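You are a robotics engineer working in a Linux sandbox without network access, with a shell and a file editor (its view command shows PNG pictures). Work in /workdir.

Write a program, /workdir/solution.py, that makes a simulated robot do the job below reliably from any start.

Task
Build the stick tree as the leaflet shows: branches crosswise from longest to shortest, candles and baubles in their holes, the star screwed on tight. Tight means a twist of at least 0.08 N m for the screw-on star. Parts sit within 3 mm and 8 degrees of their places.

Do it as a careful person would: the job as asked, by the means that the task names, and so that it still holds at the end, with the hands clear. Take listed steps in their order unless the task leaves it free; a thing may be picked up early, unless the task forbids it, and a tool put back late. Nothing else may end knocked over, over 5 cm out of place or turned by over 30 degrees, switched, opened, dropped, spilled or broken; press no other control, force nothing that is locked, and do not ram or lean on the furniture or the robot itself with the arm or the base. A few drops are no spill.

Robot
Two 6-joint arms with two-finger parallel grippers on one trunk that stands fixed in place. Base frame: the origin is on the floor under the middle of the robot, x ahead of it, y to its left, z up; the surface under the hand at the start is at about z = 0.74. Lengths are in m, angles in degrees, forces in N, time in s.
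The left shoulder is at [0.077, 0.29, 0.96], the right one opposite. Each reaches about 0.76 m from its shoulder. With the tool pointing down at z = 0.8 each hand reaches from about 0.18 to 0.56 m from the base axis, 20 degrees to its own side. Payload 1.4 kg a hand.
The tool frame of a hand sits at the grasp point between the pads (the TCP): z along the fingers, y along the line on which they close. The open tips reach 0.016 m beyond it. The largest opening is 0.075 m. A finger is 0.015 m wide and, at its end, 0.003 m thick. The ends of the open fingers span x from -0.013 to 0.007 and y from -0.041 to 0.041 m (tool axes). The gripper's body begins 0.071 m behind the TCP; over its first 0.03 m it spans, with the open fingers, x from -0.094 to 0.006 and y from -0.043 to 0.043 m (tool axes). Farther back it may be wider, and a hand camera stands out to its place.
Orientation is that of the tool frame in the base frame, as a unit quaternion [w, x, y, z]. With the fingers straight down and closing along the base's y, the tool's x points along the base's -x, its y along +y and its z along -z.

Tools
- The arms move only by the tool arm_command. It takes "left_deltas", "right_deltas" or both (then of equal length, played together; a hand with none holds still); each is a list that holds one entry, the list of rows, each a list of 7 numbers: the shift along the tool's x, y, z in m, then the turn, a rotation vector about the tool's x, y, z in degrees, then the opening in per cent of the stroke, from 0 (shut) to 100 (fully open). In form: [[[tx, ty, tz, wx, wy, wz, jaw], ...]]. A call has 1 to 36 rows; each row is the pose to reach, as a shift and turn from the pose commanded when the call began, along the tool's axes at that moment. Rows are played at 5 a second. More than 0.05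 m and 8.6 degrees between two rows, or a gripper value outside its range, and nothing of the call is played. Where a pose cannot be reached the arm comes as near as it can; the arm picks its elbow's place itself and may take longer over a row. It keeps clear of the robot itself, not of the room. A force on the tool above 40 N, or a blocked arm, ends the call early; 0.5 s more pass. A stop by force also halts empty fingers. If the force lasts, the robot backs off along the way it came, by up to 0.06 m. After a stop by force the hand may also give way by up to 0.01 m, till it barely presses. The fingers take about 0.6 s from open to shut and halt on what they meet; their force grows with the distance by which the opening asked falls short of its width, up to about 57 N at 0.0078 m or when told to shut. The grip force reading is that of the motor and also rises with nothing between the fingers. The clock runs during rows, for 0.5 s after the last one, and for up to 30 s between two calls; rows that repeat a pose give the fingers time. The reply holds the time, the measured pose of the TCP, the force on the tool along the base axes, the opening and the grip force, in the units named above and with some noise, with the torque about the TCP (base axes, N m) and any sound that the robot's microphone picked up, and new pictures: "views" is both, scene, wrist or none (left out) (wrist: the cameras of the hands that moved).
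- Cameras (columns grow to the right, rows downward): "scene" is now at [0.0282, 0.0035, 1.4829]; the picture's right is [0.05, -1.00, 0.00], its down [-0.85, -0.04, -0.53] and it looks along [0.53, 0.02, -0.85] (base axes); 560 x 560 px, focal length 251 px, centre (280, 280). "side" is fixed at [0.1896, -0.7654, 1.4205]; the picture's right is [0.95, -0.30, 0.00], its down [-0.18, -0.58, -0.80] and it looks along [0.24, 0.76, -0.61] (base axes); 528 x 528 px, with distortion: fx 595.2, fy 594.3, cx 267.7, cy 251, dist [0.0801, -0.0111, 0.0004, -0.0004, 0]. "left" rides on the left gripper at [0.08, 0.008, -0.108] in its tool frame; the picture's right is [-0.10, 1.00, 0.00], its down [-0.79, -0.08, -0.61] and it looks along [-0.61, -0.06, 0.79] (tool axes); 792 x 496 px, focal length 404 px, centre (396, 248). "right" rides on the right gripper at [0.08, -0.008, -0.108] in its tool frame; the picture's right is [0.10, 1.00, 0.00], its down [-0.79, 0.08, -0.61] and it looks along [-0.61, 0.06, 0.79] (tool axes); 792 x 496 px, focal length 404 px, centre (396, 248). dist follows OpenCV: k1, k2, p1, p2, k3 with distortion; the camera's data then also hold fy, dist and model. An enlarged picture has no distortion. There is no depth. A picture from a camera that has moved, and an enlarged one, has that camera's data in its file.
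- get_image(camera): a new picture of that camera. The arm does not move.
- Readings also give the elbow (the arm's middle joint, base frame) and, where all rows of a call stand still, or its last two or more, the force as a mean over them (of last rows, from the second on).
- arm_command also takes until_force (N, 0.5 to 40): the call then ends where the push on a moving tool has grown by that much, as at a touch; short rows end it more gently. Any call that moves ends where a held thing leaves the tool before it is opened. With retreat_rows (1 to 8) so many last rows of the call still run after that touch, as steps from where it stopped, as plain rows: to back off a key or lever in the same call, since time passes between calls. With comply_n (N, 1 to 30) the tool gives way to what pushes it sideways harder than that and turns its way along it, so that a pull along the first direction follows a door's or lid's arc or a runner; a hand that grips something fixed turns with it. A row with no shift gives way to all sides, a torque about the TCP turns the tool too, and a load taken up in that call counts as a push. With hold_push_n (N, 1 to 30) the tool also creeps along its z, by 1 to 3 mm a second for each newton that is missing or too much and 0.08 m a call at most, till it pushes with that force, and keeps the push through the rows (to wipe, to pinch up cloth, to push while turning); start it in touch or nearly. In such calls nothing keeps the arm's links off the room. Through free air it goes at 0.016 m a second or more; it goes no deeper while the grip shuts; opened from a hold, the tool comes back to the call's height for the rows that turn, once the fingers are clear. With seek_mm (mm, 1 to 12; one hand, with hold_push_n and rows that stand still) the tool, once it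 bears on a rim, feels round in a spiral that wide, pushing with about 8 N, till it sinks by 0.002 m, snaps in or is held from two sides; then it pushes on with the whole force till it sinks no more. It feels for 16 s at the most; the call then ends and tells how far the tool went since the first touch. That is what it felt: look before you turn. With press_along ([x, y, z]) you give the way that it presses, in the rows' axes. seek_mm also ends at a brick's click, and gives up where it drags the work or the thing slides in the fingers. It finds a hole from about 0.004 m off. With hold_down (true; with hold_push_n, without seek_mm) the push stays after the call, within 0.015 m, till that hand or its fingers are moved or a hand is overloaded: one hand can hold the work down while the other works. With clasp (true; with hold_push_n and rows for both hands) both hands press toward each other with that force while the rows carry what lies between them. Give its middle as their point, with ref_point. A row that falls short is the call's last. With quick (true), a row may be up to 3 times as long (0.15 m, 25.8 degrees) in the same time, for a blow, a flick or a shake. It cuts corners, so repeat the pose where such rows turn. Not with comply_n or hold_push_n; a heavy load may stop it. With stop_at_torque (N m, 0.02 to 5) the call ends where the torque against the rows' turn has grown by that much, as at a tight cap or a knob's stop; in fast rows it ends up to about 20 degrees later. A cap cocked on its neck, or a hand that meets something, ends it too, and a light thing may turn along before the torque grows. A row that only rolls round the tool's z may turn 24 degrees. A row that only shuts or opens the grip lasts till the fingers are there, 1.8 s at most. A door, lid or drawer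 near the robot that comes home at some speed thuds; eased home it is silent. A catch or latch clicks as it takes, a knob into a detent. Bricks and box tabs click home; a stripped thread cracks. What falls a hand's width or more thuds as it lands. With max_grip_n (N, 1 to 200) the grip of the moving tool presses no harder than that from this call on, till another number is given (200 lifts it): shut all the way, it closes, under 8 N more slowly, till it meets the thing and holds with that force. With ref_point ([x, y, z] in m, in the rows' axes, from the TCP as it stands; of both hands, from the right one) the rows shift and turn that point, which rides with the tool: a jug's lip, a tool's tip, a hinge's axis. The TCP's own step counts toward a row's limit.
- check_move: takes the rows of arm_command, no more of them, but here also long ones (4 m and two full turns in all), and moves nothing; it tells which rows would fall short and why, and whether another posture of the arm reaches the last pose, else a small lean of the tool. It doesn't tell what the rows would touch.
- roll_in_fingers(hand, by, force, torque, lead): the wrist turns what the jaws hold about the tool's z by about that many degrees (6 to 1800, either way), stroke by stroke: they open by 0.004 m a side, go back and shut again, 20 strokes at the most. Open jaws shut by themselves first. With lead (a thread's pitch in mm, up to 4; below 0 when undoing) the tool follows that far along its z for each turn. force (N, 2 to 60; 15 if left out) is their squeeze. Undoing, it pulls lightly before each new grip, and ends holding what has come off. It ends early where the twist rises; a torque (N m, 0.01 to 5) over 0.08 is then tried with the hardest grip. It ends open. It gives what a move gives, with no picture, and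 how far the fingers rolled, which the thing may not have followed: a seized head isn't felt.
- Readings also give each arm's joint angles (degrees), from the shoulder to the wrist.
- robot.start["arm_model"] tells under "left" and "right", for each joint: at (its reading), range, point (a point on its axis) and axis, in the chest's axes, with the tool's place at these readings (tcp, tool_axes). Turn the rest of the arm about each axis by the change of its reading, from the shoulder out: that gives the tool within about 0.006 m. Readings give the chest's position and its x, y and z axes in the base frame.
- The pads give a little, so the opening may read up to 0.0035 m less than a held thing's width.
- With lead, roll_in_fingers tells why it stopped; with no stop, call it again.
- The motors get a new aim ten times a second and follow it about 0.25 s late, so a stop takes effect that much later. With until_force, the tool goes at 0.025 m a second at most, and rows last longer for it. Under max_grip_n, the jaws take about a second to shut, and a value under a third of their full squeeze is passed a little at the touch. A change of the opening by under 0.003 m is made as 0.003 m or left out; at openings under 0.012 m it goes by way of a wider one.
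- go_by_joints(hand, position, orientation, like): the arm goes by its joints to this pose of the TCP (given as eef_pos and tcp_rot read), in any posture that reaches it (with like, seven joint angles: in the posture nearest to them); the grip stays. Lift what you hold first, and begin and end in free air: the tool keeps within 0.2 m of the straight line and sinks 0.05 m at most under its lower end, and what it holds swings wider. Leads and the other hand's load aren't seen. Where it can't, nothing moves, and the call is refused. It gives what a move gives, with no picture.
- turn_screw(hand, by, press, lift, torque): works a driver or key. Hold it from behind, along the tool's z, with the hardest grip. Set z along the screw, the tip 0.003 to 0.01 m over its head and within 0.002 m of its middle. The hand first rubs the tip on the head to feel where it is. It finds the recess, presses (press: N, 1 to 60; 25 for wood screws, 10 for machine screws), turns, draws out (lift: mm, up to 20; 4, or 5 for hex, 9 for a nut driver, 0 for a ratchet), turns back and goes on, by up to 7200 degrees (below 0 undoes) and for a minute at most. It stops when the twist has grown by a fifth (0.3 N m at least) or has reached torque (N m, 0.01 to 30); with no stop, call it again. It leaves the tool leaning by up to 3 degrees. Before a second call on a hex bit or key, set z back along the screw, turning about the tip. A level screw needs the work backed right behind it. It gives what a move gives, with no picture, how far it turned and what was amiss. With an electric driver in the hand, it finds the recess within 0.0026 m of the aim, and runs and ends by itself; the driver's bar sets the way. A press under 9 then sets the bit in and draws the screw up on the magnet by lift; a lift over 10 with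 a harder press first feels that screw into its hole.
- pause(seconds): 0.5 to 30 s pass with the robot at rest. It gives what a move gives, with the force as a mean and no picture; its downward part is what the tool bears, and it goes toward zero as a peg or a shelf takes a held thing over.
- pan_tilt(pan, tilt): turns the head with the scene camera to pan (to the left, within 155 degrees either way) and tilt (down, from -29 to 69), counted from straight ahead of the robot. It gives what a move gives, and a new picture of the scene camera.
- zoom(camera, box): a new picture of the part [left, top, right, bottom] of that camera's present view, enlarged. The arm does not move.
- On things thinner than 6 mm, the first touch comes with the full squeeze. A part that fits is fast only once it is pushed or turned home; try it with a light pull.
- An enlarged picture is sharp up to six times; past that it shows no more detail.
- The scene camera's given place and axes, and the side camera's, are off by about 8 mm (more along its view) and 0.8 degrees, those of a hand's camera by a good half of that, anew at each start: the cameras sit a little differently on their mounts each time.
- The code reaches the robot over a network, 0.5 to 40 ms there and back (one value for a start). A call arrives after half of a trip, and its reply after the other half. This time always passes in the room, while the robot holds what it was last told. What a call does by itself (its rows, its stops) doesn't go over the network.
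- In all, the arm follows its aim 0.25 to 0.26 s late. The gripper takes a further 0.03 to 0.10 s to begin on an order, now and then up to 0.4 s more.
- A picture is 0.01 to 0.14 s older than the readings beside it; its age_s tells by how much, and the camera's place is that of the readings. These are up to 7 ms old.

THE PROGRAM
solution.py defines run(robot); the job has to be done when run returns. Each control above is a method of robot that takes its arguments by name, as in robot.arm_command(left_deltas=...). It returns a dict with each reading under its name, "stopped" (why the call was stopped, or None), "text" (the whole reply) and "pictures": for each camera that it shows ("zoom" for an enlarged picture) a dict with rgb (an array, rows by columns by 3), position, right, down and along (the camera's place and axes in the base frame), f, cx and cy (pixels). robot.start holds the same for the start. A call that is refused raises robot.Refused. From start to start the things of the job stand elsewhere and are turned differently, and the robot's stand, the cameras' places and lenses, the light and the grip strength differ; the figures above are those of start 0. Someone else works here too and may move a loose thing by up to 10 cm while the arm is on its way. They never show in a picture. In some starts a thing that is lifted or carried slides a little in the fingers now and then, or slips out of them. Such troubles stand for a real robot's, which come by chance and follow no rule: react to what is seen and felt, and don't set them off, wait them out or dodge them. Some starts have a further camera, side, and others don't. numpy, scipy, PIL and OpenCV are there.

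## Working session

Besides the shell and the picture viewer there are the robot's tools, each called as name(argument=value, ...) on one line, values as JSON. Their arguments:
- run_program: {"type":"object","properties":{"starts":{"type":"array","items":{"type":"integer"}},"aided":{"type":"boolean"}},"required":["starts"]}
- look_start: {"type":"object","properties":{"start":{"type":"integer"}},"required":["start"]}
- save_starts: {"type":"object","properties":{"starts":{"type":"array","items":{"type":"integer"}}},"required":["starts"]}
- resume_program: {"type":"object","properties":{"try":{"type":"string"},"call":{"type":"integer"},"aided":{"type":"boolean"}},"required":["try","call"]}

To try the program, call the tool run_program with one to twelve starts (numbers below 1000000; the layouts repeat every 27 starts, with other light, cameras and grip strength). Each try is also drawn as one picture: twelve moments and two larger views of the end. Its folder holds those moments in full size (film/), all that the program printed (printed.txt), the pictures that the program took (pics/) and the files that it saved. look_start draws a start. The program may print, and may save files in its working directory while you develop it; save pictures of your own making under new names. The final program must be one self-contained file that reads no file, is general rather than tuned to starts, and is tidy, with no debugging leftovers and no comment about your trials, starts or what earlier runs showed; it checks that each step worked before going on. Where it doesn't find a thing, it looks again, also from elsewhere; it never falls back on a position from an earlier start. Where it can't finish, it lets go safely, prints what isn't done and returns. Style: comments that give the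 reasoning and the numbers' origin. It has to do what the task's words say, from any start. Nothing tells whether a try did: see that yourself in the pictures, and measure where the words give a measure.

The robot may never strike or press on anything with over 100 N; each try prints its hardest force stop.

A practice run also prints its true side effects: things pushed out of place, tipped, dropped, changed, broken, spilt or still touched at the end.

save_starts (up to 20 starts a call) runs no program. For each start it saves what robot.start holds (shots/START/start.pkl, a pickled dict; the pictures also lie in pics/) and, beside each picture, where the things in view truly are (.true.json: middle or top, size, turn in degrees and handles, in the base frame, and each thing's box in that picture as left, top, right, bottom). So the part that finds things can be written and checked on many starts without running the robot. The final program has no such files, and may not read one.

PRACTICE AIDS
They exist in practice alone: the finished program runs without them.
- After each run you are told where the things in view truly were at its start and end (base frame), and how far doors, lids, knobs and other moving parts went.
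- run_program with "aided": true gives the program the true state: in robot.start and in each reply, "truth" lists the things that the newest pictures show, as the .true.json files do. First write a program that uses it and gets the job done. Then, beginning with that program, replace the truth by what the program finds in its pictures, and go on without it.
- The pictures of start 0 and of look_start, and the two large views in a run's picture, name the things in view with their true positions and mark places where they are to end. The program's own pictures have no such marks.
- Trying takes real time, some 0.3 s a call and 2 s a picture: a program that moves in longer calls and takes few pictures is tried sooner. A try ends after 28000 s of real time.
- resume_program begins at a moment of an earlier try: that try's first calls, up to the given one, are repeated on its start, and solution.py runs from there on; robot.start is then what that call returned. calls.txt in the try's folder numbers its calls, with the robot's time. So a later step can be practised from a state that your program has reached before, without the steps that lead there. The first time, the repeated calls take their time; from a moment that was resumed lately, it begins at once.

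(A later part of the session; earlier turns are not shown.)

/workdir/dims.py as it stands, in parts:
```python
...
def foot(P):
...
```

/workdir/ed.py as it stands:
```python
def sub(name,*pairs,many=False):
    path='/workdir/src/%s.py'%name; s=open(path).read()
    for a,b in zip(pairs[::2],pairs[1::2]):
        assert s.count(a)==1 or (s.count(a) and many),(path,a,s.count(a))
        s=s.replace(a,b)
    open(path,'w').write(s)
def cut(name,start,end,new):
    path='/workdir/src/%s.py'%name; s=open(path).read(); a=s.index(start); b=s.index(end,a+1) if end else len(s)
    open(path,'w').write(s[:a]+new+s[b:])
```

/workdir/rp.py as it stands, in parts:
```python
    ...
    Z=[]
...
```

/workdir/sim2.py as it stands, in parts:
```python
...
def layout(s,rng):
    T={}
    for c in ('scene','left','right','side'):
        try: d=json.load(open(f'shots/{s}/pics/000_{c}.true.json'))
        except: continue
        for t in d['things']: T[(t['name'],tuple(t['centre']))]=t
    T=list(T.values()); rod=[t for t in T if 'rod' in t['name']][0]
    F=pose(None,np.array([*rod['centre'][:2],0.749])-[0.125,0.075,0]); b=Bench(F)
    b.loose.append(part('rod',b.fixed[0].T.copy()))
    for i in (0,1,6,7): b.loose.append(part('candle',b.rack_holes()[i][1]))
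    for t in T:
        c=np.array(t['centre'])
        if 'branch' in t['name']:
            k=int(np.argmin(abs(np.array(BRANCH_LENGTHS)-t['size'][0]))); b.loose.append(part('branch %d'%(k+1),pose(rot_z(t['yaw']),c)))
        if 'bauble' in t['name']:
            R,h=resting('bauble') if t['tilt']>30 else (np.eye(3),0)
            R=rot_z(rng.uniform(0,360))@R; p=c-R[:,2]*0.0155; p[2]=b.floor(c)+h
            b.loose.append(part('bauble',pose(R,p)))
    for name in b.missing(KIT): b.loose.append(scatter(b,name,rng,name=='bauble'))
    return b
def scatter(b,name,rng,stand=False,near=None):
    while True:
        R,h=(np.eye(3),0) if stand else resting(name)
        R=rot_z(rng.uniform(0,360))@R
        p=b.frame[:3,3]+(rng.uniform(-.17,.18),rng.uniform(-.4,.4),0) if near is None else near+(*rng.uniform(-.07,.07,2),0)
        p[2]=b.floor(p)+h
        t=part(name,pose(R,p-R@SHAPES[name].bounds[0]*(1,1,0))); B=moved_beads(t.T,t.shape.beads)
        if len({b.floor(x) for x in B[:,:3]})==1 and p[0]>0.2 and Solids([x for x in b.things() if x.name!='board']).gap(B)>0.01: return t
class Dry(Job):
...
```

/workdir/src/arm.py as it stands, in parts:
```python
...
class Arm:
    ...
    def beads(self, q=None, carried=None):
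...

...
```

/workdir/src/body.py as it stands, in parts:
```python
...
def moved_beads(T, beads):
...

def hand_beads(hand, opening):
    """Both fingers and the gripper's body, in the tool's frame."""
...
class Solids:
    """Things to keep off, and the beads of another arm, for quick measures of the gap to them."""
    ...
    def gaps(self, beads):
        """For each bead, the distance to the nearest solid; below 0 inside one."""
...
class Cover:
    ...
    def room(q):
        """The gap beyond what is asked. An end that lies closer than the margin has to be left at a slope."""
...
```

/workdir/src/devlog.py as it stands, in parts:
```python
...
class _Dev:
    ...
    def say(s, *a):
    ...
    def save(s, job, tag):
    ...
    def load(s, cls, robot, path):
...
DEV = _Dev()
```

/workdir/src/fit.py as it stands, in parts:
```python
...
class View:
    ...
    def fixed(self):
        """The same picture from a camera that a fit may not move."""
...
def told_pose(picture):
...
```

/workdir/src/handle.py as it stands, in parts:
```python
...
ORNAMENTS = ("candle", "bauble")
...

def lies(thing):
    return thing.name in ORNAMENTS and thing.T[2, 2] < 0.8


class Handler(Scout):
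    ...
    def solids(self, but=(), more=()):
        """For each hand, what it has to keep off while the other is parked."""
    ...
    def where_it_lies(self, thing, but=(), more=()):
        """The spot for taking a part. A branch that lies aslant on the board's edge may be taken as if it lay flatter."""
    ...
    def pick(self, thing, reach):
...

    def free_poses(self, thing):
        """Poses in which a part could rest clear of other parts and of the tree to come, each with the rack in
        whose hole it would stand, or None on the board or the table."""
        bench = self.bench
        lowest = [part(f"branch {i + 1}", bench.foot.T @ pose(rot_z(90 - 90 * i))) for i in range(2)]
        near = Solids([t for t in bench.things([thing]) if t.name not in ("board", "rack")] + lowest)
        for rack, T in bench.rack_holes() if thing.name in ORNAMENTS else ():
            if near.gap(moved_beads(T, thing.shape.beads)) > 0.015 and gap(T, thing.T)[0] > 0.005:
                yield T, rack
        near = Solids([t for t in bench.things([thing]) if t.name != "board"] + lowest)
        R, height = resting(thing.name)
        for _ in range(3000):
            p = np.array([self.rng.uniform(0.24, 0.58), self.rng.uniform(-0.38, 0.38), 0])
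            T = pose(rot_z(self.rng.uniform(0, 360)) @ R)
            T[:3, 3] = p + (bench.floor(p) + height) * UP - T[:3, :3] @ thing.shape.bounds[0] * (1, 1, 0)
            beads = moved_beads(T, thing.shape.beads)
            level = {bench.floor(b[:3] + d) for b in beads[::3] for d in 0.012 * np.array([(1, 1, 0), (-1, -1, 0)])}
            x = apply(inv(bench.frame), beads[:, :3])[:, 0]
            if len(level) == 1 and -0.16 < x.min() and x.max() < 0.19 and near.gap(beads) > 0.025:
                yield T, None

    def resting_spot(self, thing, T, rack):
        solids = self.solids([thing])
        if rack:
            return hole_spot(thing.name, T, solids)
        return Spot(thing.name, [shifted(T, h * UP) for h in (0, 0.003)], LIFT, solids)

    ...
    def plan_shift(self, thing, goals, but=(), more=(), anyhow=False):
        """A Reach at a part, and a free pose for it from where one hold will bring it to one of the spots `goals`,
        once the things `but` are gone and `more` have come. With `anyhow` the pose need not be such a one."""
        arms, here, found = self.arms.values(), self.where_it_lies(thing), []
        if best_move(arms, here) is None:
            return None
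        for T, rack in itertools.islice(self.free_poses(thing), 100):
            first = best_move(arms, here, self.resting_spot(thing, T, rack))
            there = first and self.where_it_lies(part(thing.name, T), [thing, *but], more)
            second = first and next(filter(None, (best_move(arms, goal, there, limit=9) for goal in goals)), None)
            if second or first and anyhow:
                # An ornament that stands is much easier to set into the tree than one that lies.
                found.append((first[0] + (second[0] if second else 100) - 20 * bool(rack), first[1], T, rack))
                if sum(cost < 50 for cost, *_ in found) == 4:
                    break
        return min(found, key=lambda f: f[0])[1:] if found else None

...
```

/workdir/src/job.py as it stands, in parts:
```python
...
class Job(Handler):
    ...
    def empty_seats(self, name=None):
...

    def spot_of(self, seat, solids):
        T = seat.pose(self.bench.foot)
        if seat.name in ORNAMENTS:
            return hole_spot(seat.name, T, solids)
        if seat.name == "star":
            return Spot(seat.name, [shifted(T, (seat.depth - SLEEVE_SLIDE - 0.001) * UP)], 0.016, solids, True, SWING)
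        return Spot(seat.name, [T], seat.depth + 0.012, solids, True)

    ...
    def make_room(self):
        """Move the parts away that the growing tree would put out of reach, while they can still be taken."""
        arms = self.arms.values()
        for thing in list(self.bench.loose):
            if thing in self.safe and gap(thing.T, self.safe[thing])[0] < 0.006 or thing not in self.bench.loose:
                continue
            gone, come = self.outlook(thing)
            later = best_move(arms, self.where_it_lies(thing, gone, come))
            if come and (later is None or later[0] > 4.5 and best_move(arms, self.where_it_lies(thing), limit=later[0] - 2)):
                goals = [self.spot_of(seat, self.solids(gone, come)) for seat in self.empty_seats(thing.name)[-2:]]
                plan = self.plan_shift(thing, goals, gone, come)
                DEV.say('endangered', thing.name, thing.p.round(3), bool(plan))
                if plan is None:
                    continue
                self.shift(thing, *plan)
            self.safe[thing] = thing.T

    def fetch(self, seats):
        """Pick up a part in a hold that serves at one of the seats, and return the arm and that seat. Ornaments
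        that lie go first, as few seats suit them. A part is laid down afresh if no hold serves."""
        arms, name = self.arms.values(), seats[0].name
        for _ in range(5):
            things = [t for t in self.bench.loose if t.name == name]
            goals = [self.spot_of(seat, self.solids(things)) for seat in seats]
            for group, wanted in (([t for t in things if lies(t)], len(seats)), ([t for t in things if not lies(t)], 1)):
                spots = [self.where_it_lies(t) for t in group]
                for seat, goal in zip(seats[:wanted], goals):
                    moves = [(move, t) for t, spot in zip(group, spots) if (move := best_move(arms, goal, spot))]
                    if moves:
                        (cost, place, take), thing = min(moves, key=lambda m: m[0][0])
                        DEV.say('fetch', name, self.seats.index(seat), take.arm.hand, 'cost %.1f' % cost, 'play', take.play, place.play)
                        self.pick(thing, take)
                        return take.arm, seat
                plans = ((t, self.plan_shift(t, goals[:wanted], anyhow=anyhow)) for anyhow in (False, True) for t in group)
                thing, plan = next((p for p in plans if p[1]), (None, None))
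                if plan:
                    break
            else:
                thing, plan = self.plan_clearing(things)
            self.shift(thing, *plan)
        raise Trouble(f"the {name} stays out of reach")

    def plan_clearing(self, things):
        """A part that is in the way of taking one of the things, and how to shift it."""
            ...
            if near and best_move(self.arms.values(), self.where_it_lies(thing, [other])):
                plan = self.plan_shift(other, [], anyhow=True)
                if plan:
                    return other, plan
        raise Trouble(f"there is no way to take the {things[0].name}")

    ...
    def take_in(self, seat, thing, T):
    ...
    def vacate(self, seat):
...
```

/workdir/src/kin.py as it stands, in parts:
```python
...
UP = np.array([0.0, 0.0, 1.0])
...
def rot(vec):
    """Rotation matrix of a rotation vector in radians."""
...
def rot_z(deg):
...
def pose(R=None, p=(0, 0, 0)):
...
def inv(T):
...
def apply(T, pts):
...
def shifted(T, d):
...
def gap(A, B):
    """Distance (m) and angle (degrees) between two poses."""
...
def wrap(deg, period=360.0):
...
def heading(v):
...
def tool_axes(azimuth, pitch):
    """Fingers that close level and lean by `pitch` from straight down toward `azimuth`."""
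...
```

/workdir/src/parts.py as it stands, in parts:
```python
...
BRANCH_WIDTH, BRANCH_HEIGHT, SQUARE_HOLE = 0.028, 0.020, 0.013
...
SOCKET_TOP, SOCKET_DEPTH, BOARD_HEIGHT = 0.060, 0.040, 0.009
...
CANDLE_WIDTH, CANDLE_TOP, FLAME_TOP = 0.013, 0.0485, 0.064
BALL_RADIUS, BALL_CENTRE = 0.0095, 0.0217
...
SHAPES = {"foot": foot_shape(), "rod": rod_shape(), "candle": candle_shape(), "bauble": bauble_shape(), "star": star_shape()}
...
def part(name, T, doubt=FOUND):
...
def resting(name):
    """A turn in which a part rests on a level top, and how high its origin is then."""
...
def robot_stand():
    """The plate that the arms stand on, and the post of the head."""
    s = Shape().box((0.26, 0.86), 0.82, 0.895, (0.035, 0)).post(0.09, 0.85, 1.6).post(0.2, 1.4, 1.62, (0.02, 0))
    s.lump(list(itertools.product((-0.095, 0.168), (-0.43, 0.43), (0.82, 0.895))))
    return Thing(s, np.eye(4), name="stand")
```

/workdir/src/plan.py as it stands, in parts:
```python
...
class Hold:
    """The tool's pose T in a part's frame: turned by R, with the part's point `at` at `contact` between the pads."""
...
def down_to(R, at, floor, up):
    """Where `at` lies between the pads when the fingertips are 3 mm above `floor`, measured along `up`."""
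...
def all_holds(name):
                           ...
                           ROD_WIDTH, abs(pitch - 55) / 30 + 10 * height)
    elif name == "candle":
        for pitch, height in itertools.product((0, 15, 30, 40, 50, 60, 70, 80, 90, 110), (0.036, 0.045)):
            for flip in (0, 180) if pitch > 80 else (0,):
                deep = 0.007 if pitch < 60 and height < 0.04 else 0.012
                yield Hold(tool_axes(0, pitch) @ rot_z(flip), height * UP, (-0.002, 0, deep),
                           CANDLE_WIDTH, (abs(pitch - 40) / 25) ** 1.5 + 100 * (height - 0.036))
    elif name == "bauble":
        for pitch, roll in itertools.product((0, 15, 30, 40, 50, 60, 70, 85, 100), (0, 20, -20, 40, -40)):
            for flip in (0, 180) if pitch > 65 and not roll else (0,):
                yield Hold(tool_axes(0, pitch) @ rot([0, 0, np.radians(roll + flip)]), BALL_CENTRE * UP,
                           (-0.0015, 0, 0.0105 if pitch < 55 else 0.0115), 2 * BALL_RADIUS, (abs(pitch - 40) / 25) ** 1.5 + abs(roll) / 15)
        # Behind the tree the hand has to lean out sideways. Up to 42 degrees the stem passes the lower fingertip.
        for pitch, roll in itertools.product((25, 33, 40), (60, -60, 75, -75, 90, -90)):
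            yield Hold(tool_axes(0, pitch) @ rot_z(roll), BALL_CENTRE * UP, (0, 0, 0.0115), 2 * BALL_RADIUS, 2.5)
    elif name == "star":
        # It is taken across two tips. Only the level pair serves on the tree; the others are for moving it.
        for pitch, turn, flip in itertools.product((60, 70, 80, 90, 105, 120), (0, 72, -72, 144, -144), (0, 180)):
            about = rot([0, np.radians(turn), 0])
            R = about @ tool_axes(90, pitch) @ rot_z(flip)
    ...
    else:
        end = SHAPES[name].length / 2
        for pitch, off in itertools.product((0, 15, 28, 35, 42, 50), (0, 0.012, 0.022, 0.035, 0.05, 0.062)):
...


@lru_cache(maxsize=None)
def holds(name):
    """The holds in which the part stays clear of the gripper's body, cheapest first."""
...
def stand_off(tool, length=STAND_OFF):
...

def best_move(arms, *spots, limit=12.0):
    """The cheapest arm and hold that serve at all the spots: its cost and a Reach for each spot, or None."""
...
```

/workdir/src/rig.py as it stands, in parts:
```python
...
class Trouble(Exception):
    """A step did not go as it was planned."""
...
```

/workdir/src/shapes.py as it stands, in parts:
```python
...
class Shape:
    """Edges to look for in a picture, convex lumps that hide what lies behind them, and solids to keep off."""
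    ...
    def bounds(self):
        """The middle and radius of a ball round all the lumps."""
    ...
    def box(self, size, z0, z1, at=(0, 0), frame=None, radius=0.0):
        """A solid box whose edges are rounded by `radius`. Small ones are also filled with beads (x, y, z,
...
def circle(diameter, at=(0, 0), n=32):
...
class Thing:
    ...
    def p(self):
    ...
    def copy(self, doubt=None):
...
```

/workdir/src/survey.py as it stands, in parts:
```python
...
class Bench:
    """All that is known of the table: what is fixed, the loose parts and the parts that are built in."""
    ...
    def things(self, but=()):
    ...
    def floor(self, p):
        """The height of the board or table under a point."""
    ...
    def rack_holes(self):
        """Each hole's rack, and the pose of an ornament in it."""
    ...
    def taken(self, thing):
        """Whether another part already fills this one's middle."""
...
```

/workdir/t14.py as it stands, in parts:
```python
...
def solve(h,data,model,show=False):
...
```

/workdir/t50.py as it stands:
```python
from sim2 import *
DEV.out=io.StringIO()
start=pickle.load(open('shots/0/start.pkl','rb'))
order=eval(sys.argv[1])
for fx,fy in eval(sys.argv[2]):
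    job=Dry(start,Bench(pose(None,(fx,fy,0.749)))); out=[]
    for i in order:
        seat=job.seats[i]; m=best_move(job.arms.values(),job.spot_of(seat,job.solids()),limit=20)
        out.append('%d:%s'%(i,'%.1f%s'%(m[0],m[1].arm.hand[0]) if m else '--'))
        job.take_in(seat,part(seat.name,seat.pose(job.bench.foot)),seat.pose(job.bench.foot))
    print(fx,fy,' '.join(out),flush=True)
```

```bash
cd /workdir; cat >> sim2.py <<'EOF'
def failed(s,seed):
    s,frame,loose,filled=pickle.load(open('tmp/fail_%d_%d.pkl'%(s,seed),'rb'))
    job=Dry(pickle.load(open(f'shots/{s}/start.pkl','rb')),Bench(frame)); job.bench.loose=[part(n,T) for n,T in loose]
    for seat,f in zip(job.seats,filled):
        if f: job.take_in(seat,part(seat.name,seat.pose(job.bench.foot)),seat.pose(job.bench.foot))
    return job
def desc(tool):
    z=tool[:3,2]; return 'az%4.0f p%3.0f ytilt%3.0f'%(wrap(heading(tool[:3,1])-90),np.degrees(np.arccos(-z[2]))*(-1 if tool[2,0]>0.01 else 1),np.degrees(np.arcsin(tool[2,1])))
def why(job,spot,n=6):
    """least tight options, with the bead that is tightest"""
    R=[]
    for hold in holds(spot.name):
        for arm in job.arms.values():
            for T,rank in spot.poses:
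                tool=T@hold.T
                if tool[2,2]>0.2: continue
                qs=[arm.solve(x) for x in (tool,stand_off(tool),shifted(tool,spot.lift*UP))]; room=min(map(arm.room,qs))
                if room<-2: continue
                carried=hand_beads(arm.hand,hold.width+0.0012); worst=None
                for k,q in enumerate(qs):
                    B=arm.beads(q,carried); t=arm.tool(q); need=np.minimum(0.0008+0.035*np.linalg.norm(B[:,:3]-t[:3,3],axis=1),0.01); g=spot.solids[arm.hand].gaps(B); i=np.argmin(g/need)
                    if worst is None or g[i]/need[i]<worst[0]: worst=(g[i]/need[i],k,g[i],(apply(inv(t),B[i,:3])*1000).round(),B[i,:3].round(3))
                R.append((min(worst[0],room/6),arm.hand,desc(tool),'room %.0f'%room,'hc %.1f rank %d'%(hold.cost,rank),(hold.T[:3,3]*1000).round(),'g/need %.2f at%d gap %.4f'%worst[:3],worst[3],worst[4],np.degrees(qs[int(np.argmin([arm.room(q) for q in qs]))]).round()))
    for r in sorted(R,key=lambda r:-r[0])[:n]: print('  ',*r[1:])
EOF
cat > t51.py <<'EOF'
from sim2 import *
DEV.out=io.StringIO()
job=failed(23,23); job.bench.loose=[]; print('b2 at .35'); why(job,job.spot_of(job.seats[2],job.solids()))
job=failed(18,18); print('far candle'); why(job,job.spot_of(job.seats[9],job.solids()))
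for s in (22,1):
    job=failed(s,s); print([job.seats.index(x) for x in job.empty_seats()])
job=failed(13,13); print('b2',[(t.name,(t.p-job.bench.foot.p).round(2)[:2].tolist()) for t in job.bench.loose if t.p[0]<job.bench.foot.p[0]]); why(job,job.spot_of(job.seats[2],job.solids()),3)
for s,n in ((5,'branch 8'),(24,'bauble'),(26,'star')):
    job=failed(s,s); t=[t for t in job.bench.loose if t.name==n][0]; print(s,n,t.p); why(job,job.where_it_lies(t),3)
EOF
export OMP_NUM_THREADS=1; python t51.py
```

```text
b2 at .35
   left az   0 p 28 ytilt  0 room 23 hc 0.8 rank 0 [-65.   0.   9.] g/need -0.62 at0 gap -0.0036 [  83.    8. -115.] [0.157 0.058 0.91 ] [-53.   4.  -4. -25.  21.  50.]
   right az   0 p 28 ytilt  0 room 14 hc 0.8 rank 0 [-65.   0.   9.] g/need -0.62 at0 gap -0.0036 [  83.   -8. -115.] [0.157 0.042 0.91 ] [ 62.  25.  23. -16. -24. -59.]
   right az   0 p 28 ytilt  0 room 14 hc 0.6 rank 0 [-53.   0.   9.] g/need -1.49 at0 gap -0.0069 [-83. -11. -70.] [0.337 0.039 0.949] [ 60.  27.  25. -16. -23. -57.]
   left az   0 p 28 ytilt  0 room 24 hc 0.6 rank 0 [-53.   0.   9.] g/need -1.49 at0 gap -0.0069 [-83.  11. -70.] [0.337 0.061 0.949] [-51.   6.  -2. -26.  21.  48.]
   left az   0 p 42 ytilt  0 room 39 hc 0.3 rank 0 [-26.   0.   7.] g/need -1.69 at0 gap -0.0078 [-83. -11. -70.] [0.338 0.039 0.954] [-53.   1. -12. -41.  32.  45.]
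   right az   0 p 42 ytilt  0 room 29 hc 0.3 rank 0 [-26.   0.   7.] g/need -1.69 at0 gap -0.0078 [-83. -11. -70.] [0.338 0.039 0.954] [ 62.  22.  13. -31. -35. -55.]
far candle
   left az -90 p 80 ytilt  0 room 16 hc 2.9 rank 1 [-12.   0.  45.] g/need 1.35 at0 gap 0.0016 [ -2. -10.  -3.] [ 0.591 -0.035  0.89 ] [-16.  62.  36. -83. -72. -31.]
   right az  90 p 80 ytilt  0 room 9 hc 2.9 rank 1 [-12.   0.  45.] g/need 1.35 at0 gap 0.0016 [-2. 10. -3.] [ 0.591 -0.065  0.89 ] [  6.  64.  45. -47.  79.  60.]
   left az -90 p 90 ytilt  0 room 13 hc 3.7 rank 1 [-12.   0.  43.] g/need 1.20 at0 gap 0.0014 [  3. -10.  -3.] [ 0.591 -0.035  0.883] [ -15.   66.   24. -131.  -75.    1.]
   left az -95 p 90 ytilt  0 room 7 hc 2.8 rank 0 [-12.   0.  34.] g/need 2.00 at0 gap 0.0029 [-16. -10.  -3.] [ 0.592 -0.034  0.889] [ -14.   72.   35. -128.  -81.    1.]
   left az -95 p 90 ytilt  0 room 7 hc 2.8 rank 1 [-12.   0.  34.] g/need 2.18 at0 gap 0.0031 [-7. -9. 14.] [ 0.591 -0.051  0.884] [ -14.   72.   34. -128.  -81.    1.]
   left az -95 p 90 ytilt  0 room 7 hc 3.7 rank 0 [-12.   0.  43.] g/need 2.19 at0 gap 0.0031 [-7. -9. 14.] [ 0.591 -0.051  0.889] [ -14.   71.   34. -127.  -81.    1.]
[16, 17]
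[16, 17]
b2 [('branch 5', [-0.12, 0.14]), ('branch 7', [-0.12, -0.11]), ('bauble', [-0.05, 0.26]), ('bauble', [-0.0, 0.28]), ('branch 8', [-0.12, -0.23]), ('branch 3', [-0.1, 0.26])]
   left az   0 p 35 ytilt  0 room 28 hc 0.6 rank 0 [-65.   0.   8.] g/need 2.70 at0 gap 0.0156 [  83.    8. -115.] [0.2   0.008 0.894] [-54.  16.   8. -30.  27.  49.]
   right az   0 p 35 ytilt  0 room 28 hc 0.6 rank 0 [-65.   0.   8.] g/need 2.70 at0 gap 0.0156 [  83.   -8. -115.] [ 0.2   -0.008  0.894] [ 54.  16.   8. -30. -27. -49.]
   left az   0 p 42 ytilt  0 room 36 hc 0.4 rank 0 [-54.   0.   7.] g/need 2.67 at1 gap 0.0154 [  83.    8. -115.] [0.19  0.008 0.918] [-55.  13.   2. -38.  33.  47.]
5 branch 8 [0.267 0.111 0.759]
   right az-177 p  0 ytilt  0 room 3 hc 1.7 rank 0 [0. 0. 9.] g/need 0.50 at2 gap 0.0024 [-83. -33. -70.] [0.182 0.14  0.871] [ 68.  45.   9. -36.   1. 115.]
   right az-177 p  0 ytilt  0 room 2 hc 1.5 rank 0 [-12.   0.   9.] g/need 0.92 at0 gap 0.0053 [  83.   -8. -115.] [0.361 0.124 0.883] [ 67.  46.  11. -35.   1. 116.]
   right az   3 p  0 ytilt  0 room 25 hc 1.7 rank 0 [0. 0. 9.] g/need 0.09 at0 gap 0.0005 [  83.   -8. -115.] [0.185 0.099 0.883] [ 59.  56.  29. -27.   1. -56.]
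24 bauble [0.2831 0.1901 0.7428]
   left az  73 p 18 ytilt-18 room 12 hc 3.4 rank 0 [-11.   1.  26.] g/need -0.14 at0 gap -0.0002 [  3. -12.  14.] [0.283 0.2   0.751] [-12.   9. -73. -99.  -1.  85.]
   left az  94 p-18 ytilt-17 room 8 hc 2.0 rank 0 [-11.   1.  26.] g/need -0.59 at0 gap -0.0009 [ -7. -12.  14.] [0.285 0.214 0.75 ] [ -13.    8.  -77. -102.   -1.  105.]
   right az  65 p 28 ytilt-21 room 17 hc 4.0 rank 0 [-11.   1.  25.] g/need -0.60 at0 gap -0.0009 [  3. -12.  14.] [0.283 0.2   0.75 ] [ 74.  69.  47. -39. -22.  -2.]
26 star [0.6534 0.0616 0.748 ]
   left az -37 p 30 ytilt -0 room 7 hc 2.3 rank 0 [15. -9. 39.] g/need -5.44 at0 gap -0.0117 [  2. -34. -19.] [0.584 0.032 0.772] [-23.  75.  58. -46.  -7. -12.]
```

```bash
cd /workdir; cat > t52.py <<'EOF'
from rp import *
st=pickle.load(open('shots/0/start.pkl','rb')); out=[]
for c in ('side','scene'):
    p=st['pictures'][c]; k=2; im=cv2.resize(p['rgb'],None,fx=k,fy=k,interpolation=cv2.INTER_CUBIC); im=np.clip(255*(im/255.)**0.6,0,255).astype(np.uint8).copy()
    T=told_pose(p)
    def pr(P):
        C=apply(inv(T),np.array(P,float)); K=np.array([[p['f'],0,p['cx']],[0,p.get('fy',p['f']),p['cy']],[0,0,1]])
        return cv2.projectPoints(C,np.zeros(3),np.zeros(3),K,np.array(p.get('dist',[0]*5),float))[0].reshape(-1,2)*k
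    for z,col in ((0.82,(255,0,0)),(0.895,(0,255,0))):
        for a,b in (((0.165,-0.43),(0.165,0.43)),((0.165,-0.43),(-0.095,-0.43))):
            uv=pr([(*(np.array(a)*(1-s)+np.array(b)*s),z) for s in np.linspace(0,1,40)])
            for u in uv: cv2.circle(im,tuple(int(v) for v in u),1,col,-1)
    out.append(im[:1056,:700] if c=='side' else im[64:1120,210:910])
cv2.imwrite('tmp/a.png',np.hstack(out)[...,::-1])
EOF
python t52.py
```

```text
(no output)
```

View /workdir/tmp/a.png

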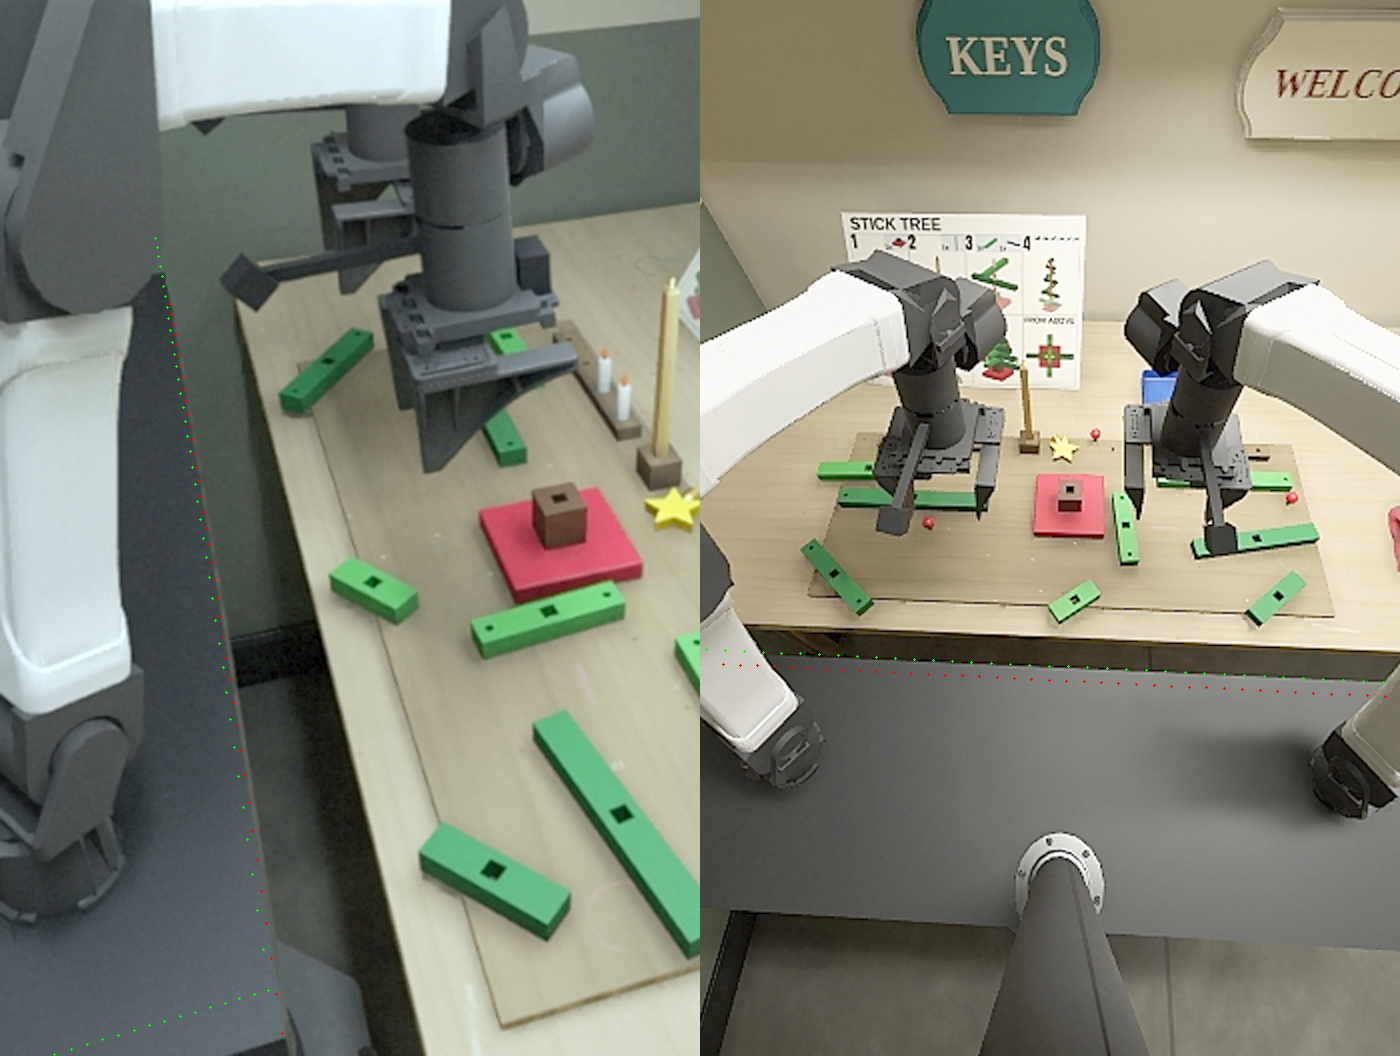

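```bash
cd /workdir; python -c "
from PIL import Image
im=Image.open('runs/022_start18/film.png'); print(im.size)
w,h=im.size; im.crop((0,int(h*0.55),w,h)).save('tmp/a.png')"; ls runs/022_start18; cat runs/022_start18/printed.txt | tail -5
```

```text
(1280, 1000)
calls.txt
dev.txt
film.png
log.pkl
printed.txt
solution.py
state_stroke0_413.pkl
state_stroke12_485.pkl
state_stroke16_509.pkl
state_stroke20_533.pkl
state_stroke24_557.pkl
state_stroke28_581.pkl
state_stroke4_437.pkl
state_stroke8_461.pkl
```

View /workdir/tmp/a.png

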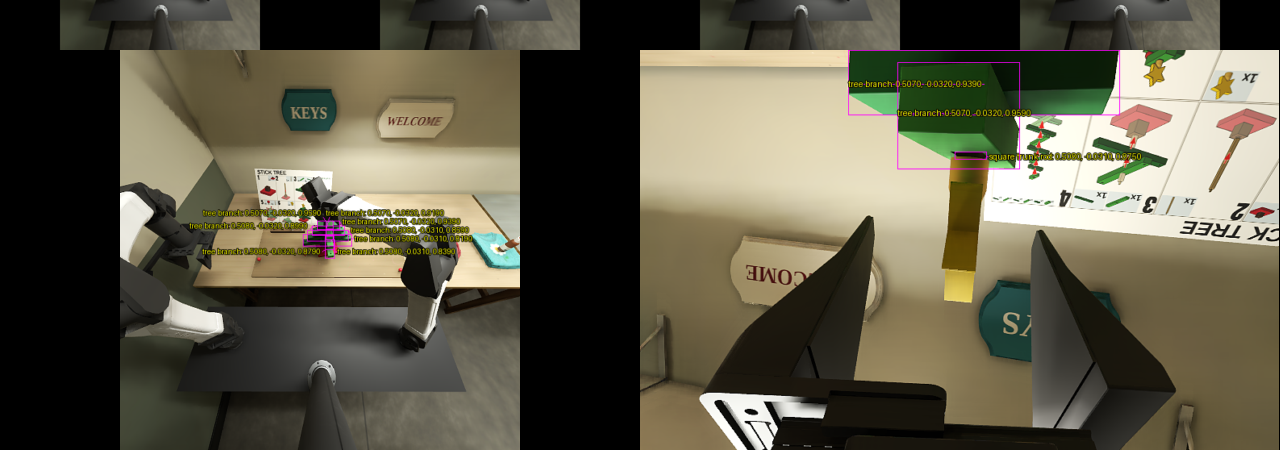

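```bash
cd /workdir; cat > e2.py <<'EOF'
from ed import *
cut('plan','''    elif name == "candle":''','''    elif name == "star":''','''    elif name == "candle":
        for pitch, height in itertools.product((0, 15, 30, 40, 50, 56, 62, 70, 80, 90, 110), (0.036, 0.045)):
            for flip in (0, 180) if pitch > 80 else (0,):
                deep = 0.007 if pitch < 60 and height < 0.04 else 0.012
                yield Hold(tool_axes(0, pitch) @ rot_z(flip), height * UP, (-0.002, 0, deep),
                           CANDLE_WIDTH, (abs(pitch - 40) / 25) ** 1.5 + 100 * (height - 0.036))
    elif name == "bauble":
        middle, width, corner = BALL_CENTRE * UP, 2 * BALL_RADIUS, (0.0005, 0, 0.012)
        for pitch, roll in itertools.product((-30, -15, 0, 15, 30, 40, 50, 60, 70, 85, 100), (0, 20, -20, 40, -40)):
            cost = (abs(pitch - 40) / 35) ** 1.5 + abs(roll) / 15
            for flip in (0, 180) if pitch > 65 and not roll else (0,):
                yield Hold(tool_axes(0, pitch) @ rot_z(roll + flip), middle, (-0.0015, 0, 0.0105 if pitch < 55 else 0.0115), width, cost)
            if 15 < pitch < 70 and not roll:  # a ball that sits on a rack leaves room only for the fingertips' corners
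                yield Hold(tool_axes(0, pitch), middle, corner, width, cost + 1)
        # Behind the tree the hand has to lean out sideways. Up to 42 degrees the stem passes the lower fingertip.
        for pitch, roll in itertools.product((25, 33, 40), (60, -60, 75, -75, 90, -90)):
            yield Hold(tool_axes(0, pitch) @ rot_z(roll), middle, corner, width, 2.5)
''')
cut('plan','''        end = SHAPES[name].length / 2''','''@lru_cache''','''        # It is held off its middle, as the gripper's body has to pass the rod. It may lie on its side, or so
        # close to the board's edge that only its upper half can be taken.
        ways = ((0, BRANCH_WIDTH, BRANCH_HEIGHT / 2, 0), (0, BRANCH_WIDTH, BRANCH_HEIGHT / 2 - BOARD_HEIGHT + 0.001, 1.5),
                (90, BRANCH_HEIGHT, BRANCH_WIDTH / 2, 3), (-90, BRANCH_HEIGHT, BRANCH_WIDTH / 2, 3))
        offs = [off for off in (-0.06, -0.025, 0, 0.012, 0.022, 0.035, 0.05, 0.062, 0.075, 0.088) if abs(off) < SHAPES[name].length / 2 - 0.012]
        for pitch, off, (roll, width, down, cost) in itertools.product((-30, -15, 0, 15, 22, 28, 35, 42, 50), offs, ways):
            turn = rot([np.radians(roll), 0, 0])
            R, at = turn @ tool_axes(0, pitch), np.array([-off, 0, 0])
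            contact = down_to(R, at, -down, turn[:, 2]) + R.T @ (0.006 * math.sin(np.radians(pitch)), 0, 0)
            yield Hold(R, at, contact, width, cost + abs(pitch - 38) / 30 + 15 * abs(off - 0.03))


''')
sub('parts','s = Shape().box((0.26, 0.86), 0.82','s = Shape().box((0.26, 0.94), 0.82','(-0.43, 0.43)','(-0.47, 0.47)')
cut('handle','    def free_poses(','    def resting_spot(','''    def holes(self):
        return self.bench.rack_holes()

    def free_poses(self, thing):
        """Poses in which a part could rest clear of the others, each with the part in whose hole it would stand,
        or None on the board or the table."""
        bench = self.bench
        for carrier, T in self.holes() if thing.name in ORNAMENTS else ():
            near = Solids(bench.loose + bench.room[1:])
            if near.gap(moved_beads(T, thing.shape.beads)) > 0.012:
                yield T, carrier
        near = Solids([t for t in bench.things([thing]) if t.name != "board"])
        for attempt in range(6000):
            R, height = (np.eye(3), 0.0) if thing.name == "bauble" and attempt % 2 else resting(thing.name)
            p = np.array([self.rng.uniform(0.22, 0.58), self.rng.uniform(-0.38, 0.38), 0])
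            T = pose(rot_z(self.rng.uniform(0, 360)) @ R)
            T[:3, 3] = p + (bench.floor(p) + height) * UP - T[:3, :3] @ thing.shape.bounds[0] * (1, 1, 0)
            beads = moved_beads(T, thing.shape.beads)
            x, y, _ = apply(inv(bench.frame), beads[:, :3]).T
            if -0.15 < x.min() and x.max() < 0.13 and abs(y).max() < 0.4 and near.gap(beads) > (0.025 if attempt < 1500 else 0.012):
                yield T, None

''')
sub('handle','''    def resting_spot(self, thing, T, rack):
        solids = self.solids([thing])
        if rack:''','''    def resting_spot(self, thing, T, carrier):
        solids = self.solids([thing])
        if carrier:''','''                # An ornament that stands is much easier to set into the tree than one that lies.
                found.append((first[0] + (second[0] if second else 100) - 20 * bool(rack), first[1], T, rack))''','''                # An ornament is safest in a hole, and much easier to set into the tree if it stands than if it lies.
                extra = 10 * (rack is None) + 10 * (T[2, 2] < 0.8)
                found.append((first[0] + (second[0] if second else 100) + extra, first[1], T, rack))''','limit=9) for goal','limit=limit) for goal, limit in goals','''        for T, rack in itertools.islice(self.free_poses(thing), 100):
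''','''        goals = [(goal, best[0] + 5) for goal in goals if (best := best_move(arms, goal))]
        for T, rack in itertools.islice(self.free_poses(thing), 150):
''',' for goal, limit in goals in goals',' for goal, limit in goals')
import re
s=open('src/handle.py').read(); s=re.sub(r'(?<![\w\'"])rack(?![\w\'"])','carrier',s); open('src/handle.py','w').write(s)
sub('job','''    def spot_of(self''','''    def holes(self):
        """The tree's empty holes serve for changing a hold too: up there the hand can come in level."""
        return super().holes() + [(seat.on.thing, seat.pose(self.bench.foot)) for seat in self.empty_seats()
                                  if seat.name in ORNAMENTS and self.seats[-1].on.thing]

    def spot_of(self''')
sub('plan','limit=12.0','limit=16.0')
EOF
python e2.py; sed -i 's/for fx,fy in eval/for fx,fy,yaw in eval/; s/Bench(pose(None,(fx,fy,0.749))); out/Bench(pose(None,(fx,fy,0.749)))); job.bench.foot.T=job.bench.foot.T@pose(rot_z(yaw)); out/; s/print(fx,fy,/print(fx,fy,yaw,/' t50.py; sed -i 's/0.749)))); out=/0.749)))); job.bench.foot.T=job.bench.foot.T@pose(rot_z(yaw)); out=/' t50.py; grep -n Bench t50.py;  export OMP_NUM_THREADS=1;  (python t50.py "list(range(18))" "[(.35,.05,0),(.35,.05,15),(.45,0,0),(.45,0,10),(.45,0,20),(.48,0,0)]" > tmp/d0.txt & python t50.py "list(range(18))" "[(.5,0,0),(.51,0,0),(.5,0,7),(.5,0,15),(.5,0,22),(.5,-.05,22)]" > tmp/d1.txt; wait); cat tmp/d0.txt tmp/d1.txt
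```

```text
6:    job=Dry(start,Bench(pose(None,(fx,fy,0.749)))); job.bench.foot.T=job.bench.foot.T@pose(rot_z(yaw)); out=[]
0.35 0.05 0 0:2.9r 1:1.6r 2:3.4l 3:1.6r 4:1.7l 5:1.2r 6:1.1l 7:1.1r 8:1.3l 9:4.2l 10:2.3l 11:1.6l 12:1.5r 13:4.3l 14:1.2l 15:1.3l 16:1.2r 17:1.6r
0.35 0.05 15 0:2.9l 1:1.5l 2:3.4r 3:1.5l 4:1.6r 5:1.2l 6:1.0r 7:1.0l 8:1.3r 9:4.2l 10:2.3r 11:1.6l 12:1.6r 13:4.2l 14:1.2r 15:1.2l 16:1.4r 17:1.6r
0.45 0 0 0:2.7l 1:1.7r 2:1.5l 3:1.7r 4:1.5l 5:1.4l 6:1.1l 7:1.3r 8:1.3l 9:5.4l 10:1.5l 11:1.6l 12:1.6r 13:4.6r 14:1.2l 15:1.4l 16:1.4r 17:1.6r
0.45 0 10 0:2.5r 1:1.6l 2:1.5r 3:1.6l 4:1.4r 5:1.2l 6:1.0r 7:1.1l 8:1.3r 9:4.4l 10:1.4r 11:1.5l 12:1.8r 13:4.4l 14:1.1r 15:1.2l 16:1.7r 17:1.5l
0.45 0 20 0:2.4r 1:1.5l 2:1.4r 3:1.5l 4:1.4r 5:1.1l 6:1.0r 7:1.0l 8:1.2r 9:4.2l 10:1.4r 11:1.5l 12:2.5r 13:4.3l 14:1.1r 15:1.2l 16:2.3r 17:1.5r
0.48 0 0 0:2.6l 1:1.9r 2:1.5l 3:1.9r 4:1.5l 5:1.5l 6:1.1l 7:1.4r 8:1.3l 9:7.2r 10:1.5l 11:1.6l 12:1.6r 13:4.9r 14:1.2l 15:1.4l 16:1.4r 17:1.5r
0.5 0 0 0:2.6l 1:2.0l 2:1.5l 3:2.0r 4:1.5l 5:1.7r 6:1.1l 7:1.7r 8:1.4l 9:9.5l 10:1.5l 11:1.7l 12:1.7r 13:5.3r 14:1.2l 15:1.5l 16:1.5r 17:1.5r
0.51 0 0 0:2.5l 1:2.1r 2:1.5l 3:2.1r 4:1.5l 5:1.8r 6:1.1l 7:1.8r 8:1.4l 9:11.2r 10:1.5l 11:1.7l 12:1.7r 13:5.5r 14:1.2l 15:1.6l 16:1.6r 17:1.5r
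0.5 0 7 0:2.4r 1:1.7l 2:1.5r 3:1.7l 4:1.4r 5:1.4l 6:1.0r 7:1.3l 8:1.3r 9:6.3l 10:1.4r 11:1.6l 12:1.9r 13:5.1l 14:1.1r 15:1.3l 16:2.1r 17:1.5r
0.5 0 15 0:2.4r 1:1.6l 2:1.4r 3:1.6l 4:1.4r 5:1.2l 6:1.0r 7:1.1l 8:1.3r 9:4.9l 10:1.4r 11:1.5l 12:2.7r 13:4.6l 14:1.1r 15:1.2l 16:2.3r 17:1.5r
0.5 0 22 0:2.3r 1:1.5l 2:1.4r 3:1.5l 4:1.4r 5:1.1l 6:0.9r 7:1.1l 8:1.2r 9:4.6l 10:1.4r 11:1.5l 12:3.2r 13:4.5l 14:1.1r 15:1.2l 16:3.2r 17:1.5r
0.5 -0.05 22 0:2.4r 1:1.5l 2:1.4r 3:1.5l 4:1.4r 5:1.2l 6:0.9r 7:1.1l 8:1.2r 9:4.6l 10:1.4r 11:1.4l 12:3.4r 13:4.7l 14:1.1r 15:1.2l 16:4.2r 17:1.3l
```

```bash
cd /workdir; cat > e3.py <<'EOF'
from ed import *
cut('job','    def holes(self):','    def spot_of(','')
sub('handle','''    def holes(self):
        return self.bench.rack_holes()

''','','''        for carrier, T in self.holes() if thing.name in ORNAMENTS else ():
            near = Solids(bench.loose + bench.room[1:])
''','''        near = Solids(bench.loose + bench.room[1:])
        for carrier, T in bench.rack_holes() if thing.name in ORNAMENTS else ():
''','each with the part in whose hole','each with the rack in whose hole')
s=open('src/handle.py').read(); a=s.index('    def free_poses('); s=s[:a]+s[a:].replace('carrier','rack'); open('src/handle.py','w').write(s)
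cut('job','    def fetch(','    def plan_clearing(','''    def plan_move(self, things, seats):
        """The thing that is easiest to bring to the first seat that any of them can be brought to: that thing,
        a Reach at it and the seat; or None."""
        spots = [self.where_it_lies(thing) for thing in things]
        for seat in seats if things else ():
            goal = self.spot_of(seat, self.solids([t for t in things if t in self.bench.loose]))
            moves = [(move, t) for t, spot in zip(things, spots) if (move := best_move(self.arms.values(), goal, spot))]
            if moves:
                (cost, place, take), thing = min(moves, key=lambda m: m[0][0])
                DEV.say('fetch', seat.name, self.seats.index(seat), take.arm.hand, 'cost %.1f' % cost, 'play', take.play, place.play, 'hold', (take.hold.T[:3, 3] * 1000).round(), take.hold.T[:3, 2].round(2))
                return thing, take, seat

    def fetch(self, seats):
        """Pick up a part in a hold that serves at one of the seats, and return the arm and that seat.

        Ornaments that lie go first, as few seats suit them. The hole at the back may call for a level hand,
        which can take an ornament only out of another hole of the tree. Else the part is laid down afresh."""
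        name = seats[0].name
        for _ in range(6):
            loose = [t for t in self.bench.loose if t.name == name]
            lying = [t for t in loose if lies(t)]
            lenders = {seat.thing: seat for seat in self.seats[self.seats.index(seats[0]):] if seat.name == name and seat.thing}
            goals = [self.spot_of(seat, self.solids(loose)) for seat in seats]
            move = self.plan_move(lying, seats)
            shift = None if move else first(self.plan_shift(t, goals) for t in lying)
            if not shift:
                move = move or self.plan_move(loose, seats[:1]) or self.plan_move(list(lenders), seats[:1]) or self.plan_move(loose, seats[1:])
            if move:
                thing, take, seat = move
                if thing in lenders:
                    self.vacate(lenders[thing])
                    self.bench.loose.append(thing)
                self.pick(thing, take)
                return take.arm, seat
            self.shift(*(shift or first(self.plan_shift(t, goals, anyhow=anyhow) for anyhow in (False, True) for t in loose)
                         or self.plan_clearing(loose)))
        raise Trouble(f"the {name} stays out of reach")

''')
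sub('job','''                plan = self.plan_shift(other, [], anyhow=True)
                if plan:
                    return other, plan
''','''                if shift := self.plan_shift(other, [], anyhow=True):
                    return shift
''','self.shift(thing, *plan)','self.shift(*plan)')
sub('handle','''        return min(found, key=lambda f: f[0])[1:] if found else None''','''        return (thing, *min(found, key=lambda f: f[0])[1:]) if found else None''',
'''        """A Reach at a part, and a free pose''','''        """The part, a Reach at it, and a free pose''','''def lies(''','''def first(results):
    return next(filter(None, results), None)


def lies(''')
cut('handle','            first = best_move(arms, here','                if sum(cost < 50','''            now = best_move(arms, here, self.resting_spot(thing, T, rack))
            there = now and self.where_it_lies(part(thing.name, T), [thing, *but], more)
            later = now and first(best_move(arms, goal, there, limit=limit) for goal, limit in goals)
            if later or now and anyhow:
                # An ornament is safest in a hole, and much easier to set into the tree if it stands than if it lies.
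                extra = 10 * (rack is None) + 10 * (T[2, 2] < 0.8)
                found.append((now[0] + (later[0] if later else 100) + extra, now[1], T, rack))
''')
sub('handle','cost < 50','cost < 100')
s=open('sim2.py').read()
s=s.replace("b.loose.append(part('branch %d'%(k+1),pose(rot_z(t['yaw']),c)))","""R=rot_z(t['yaw'])
            if t['tilt']>1: R=max((R@rot(np.radians(t['tilt'])*np.array([np.cos(a),np.sin(a),0])) for a in np.radians(np.arange(0,360,3))),key=lambda R:Solids([b.fixed[3],b.room[0]]).gap(moved_beads(pose(R,c),SHAPES['branch %d'%(k+1)].beads)))
            b.loose.append(part('branch %d'%(k+1),pose(R,c)))""").replace("p[0]>0.2 and","0.23<p[0]<0.58 and")
open('sim2.py','w').write(s)
EOF
python e3.py; export OMP_NUM_THREADS=1; (timeout 570 python sim2.py "range(0,27,2)" 0 0 > tmp/d0.txt 2>&1 &  timeout 570 python sim2.py "range(1,27,2)" 0 0 > tmp/d1.txt 2>&1; wait); cat tmp/d0.txt tmp/d1.txt
```

```text
0 [0.45 0.  ] ok 9:5 17 s (3)
2 [0.45 0.05] ok 9:4 17 s (3)
4 [0.45 0.05] ok mv:b8 mv:star 9:4 22 s (7)
6 [ 0.4 -0.1] ok mv:b6 mv:star 21 s (8)
8 [ 0.4  -0.05] ok mv:b8 22 s (6)
10 [0.4  0.05] ok mv:star mv:baubleR 34 s (9)
12 [0.45 0.  ] ok mv:baubleR mv:b7 9:5 mv:bauble 29 s (7)
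14 [0.45 0.  ] ok mv:star mv:b7 9:5 18 s (4)
16 [0.45 0.05] ok 9:4 18 s (4)
18 [ 0.5  -0.05] ok 9:7 12:4 10 s (2)
20 [0.4  0.05] FAIL there is no way to take the branch 2 [[-0.198, -0.271, 0.001, 88]]  3 s (2)
22 [0.45 0.05] ok mv:baubleR 9:4 mv:star 11 s (3)
24 [0.45 0.05] FAIL there is no way to take the bauble [[-0.166, 0.14, -0.006, 119]] 9:4 28 s (5)
26 [ 0.45 -0.05] ok 9:4 12 s (2)
1 [0.45 0.  ] ok mv:baubleR 9:5 mv:bauble 32 s (7)
3 [0.45 0.05] ok mv:star 9:4 17 s (5)
5 [0.4  0.05] ok mv:b8 mv:baubleR 17:7 27 s (10)
7 [ 0.4  -0.05] ok  21 s (3)
9 [ 0.45 -0.05] ok 9:4 23 s (4)
11 [ 0.4  -0.05] ok mv:b2 21 s (3)
13 [0.4 0. ] FAIL there is no way to take the star [[0.168, 0.061, -0.001, -80]] mv:b1 mv:b2 mv:b8 24 s (4)
15 [0.45 0.05] ok mv:b8 9:4 14 s (3)
17 [ 0.45 -0.05] ok mv:star 9:4 17 s (4)
19 [0.5 0. ] ok mv:baubleR mv:baubleR 9:8 mv:bauble 18 s (7)
21 [ 0.4 -0.1] ok mv:baubleR 11 s (3)
23 [0.35 0.05] ok mv:baubleR mv:star mv:b7 mv:b8 16 s (5)
25 [ 0.5  -0.05] ok mv:baubleR mv:star 9:7 12:4 mv:bauble 17 s (5)
```

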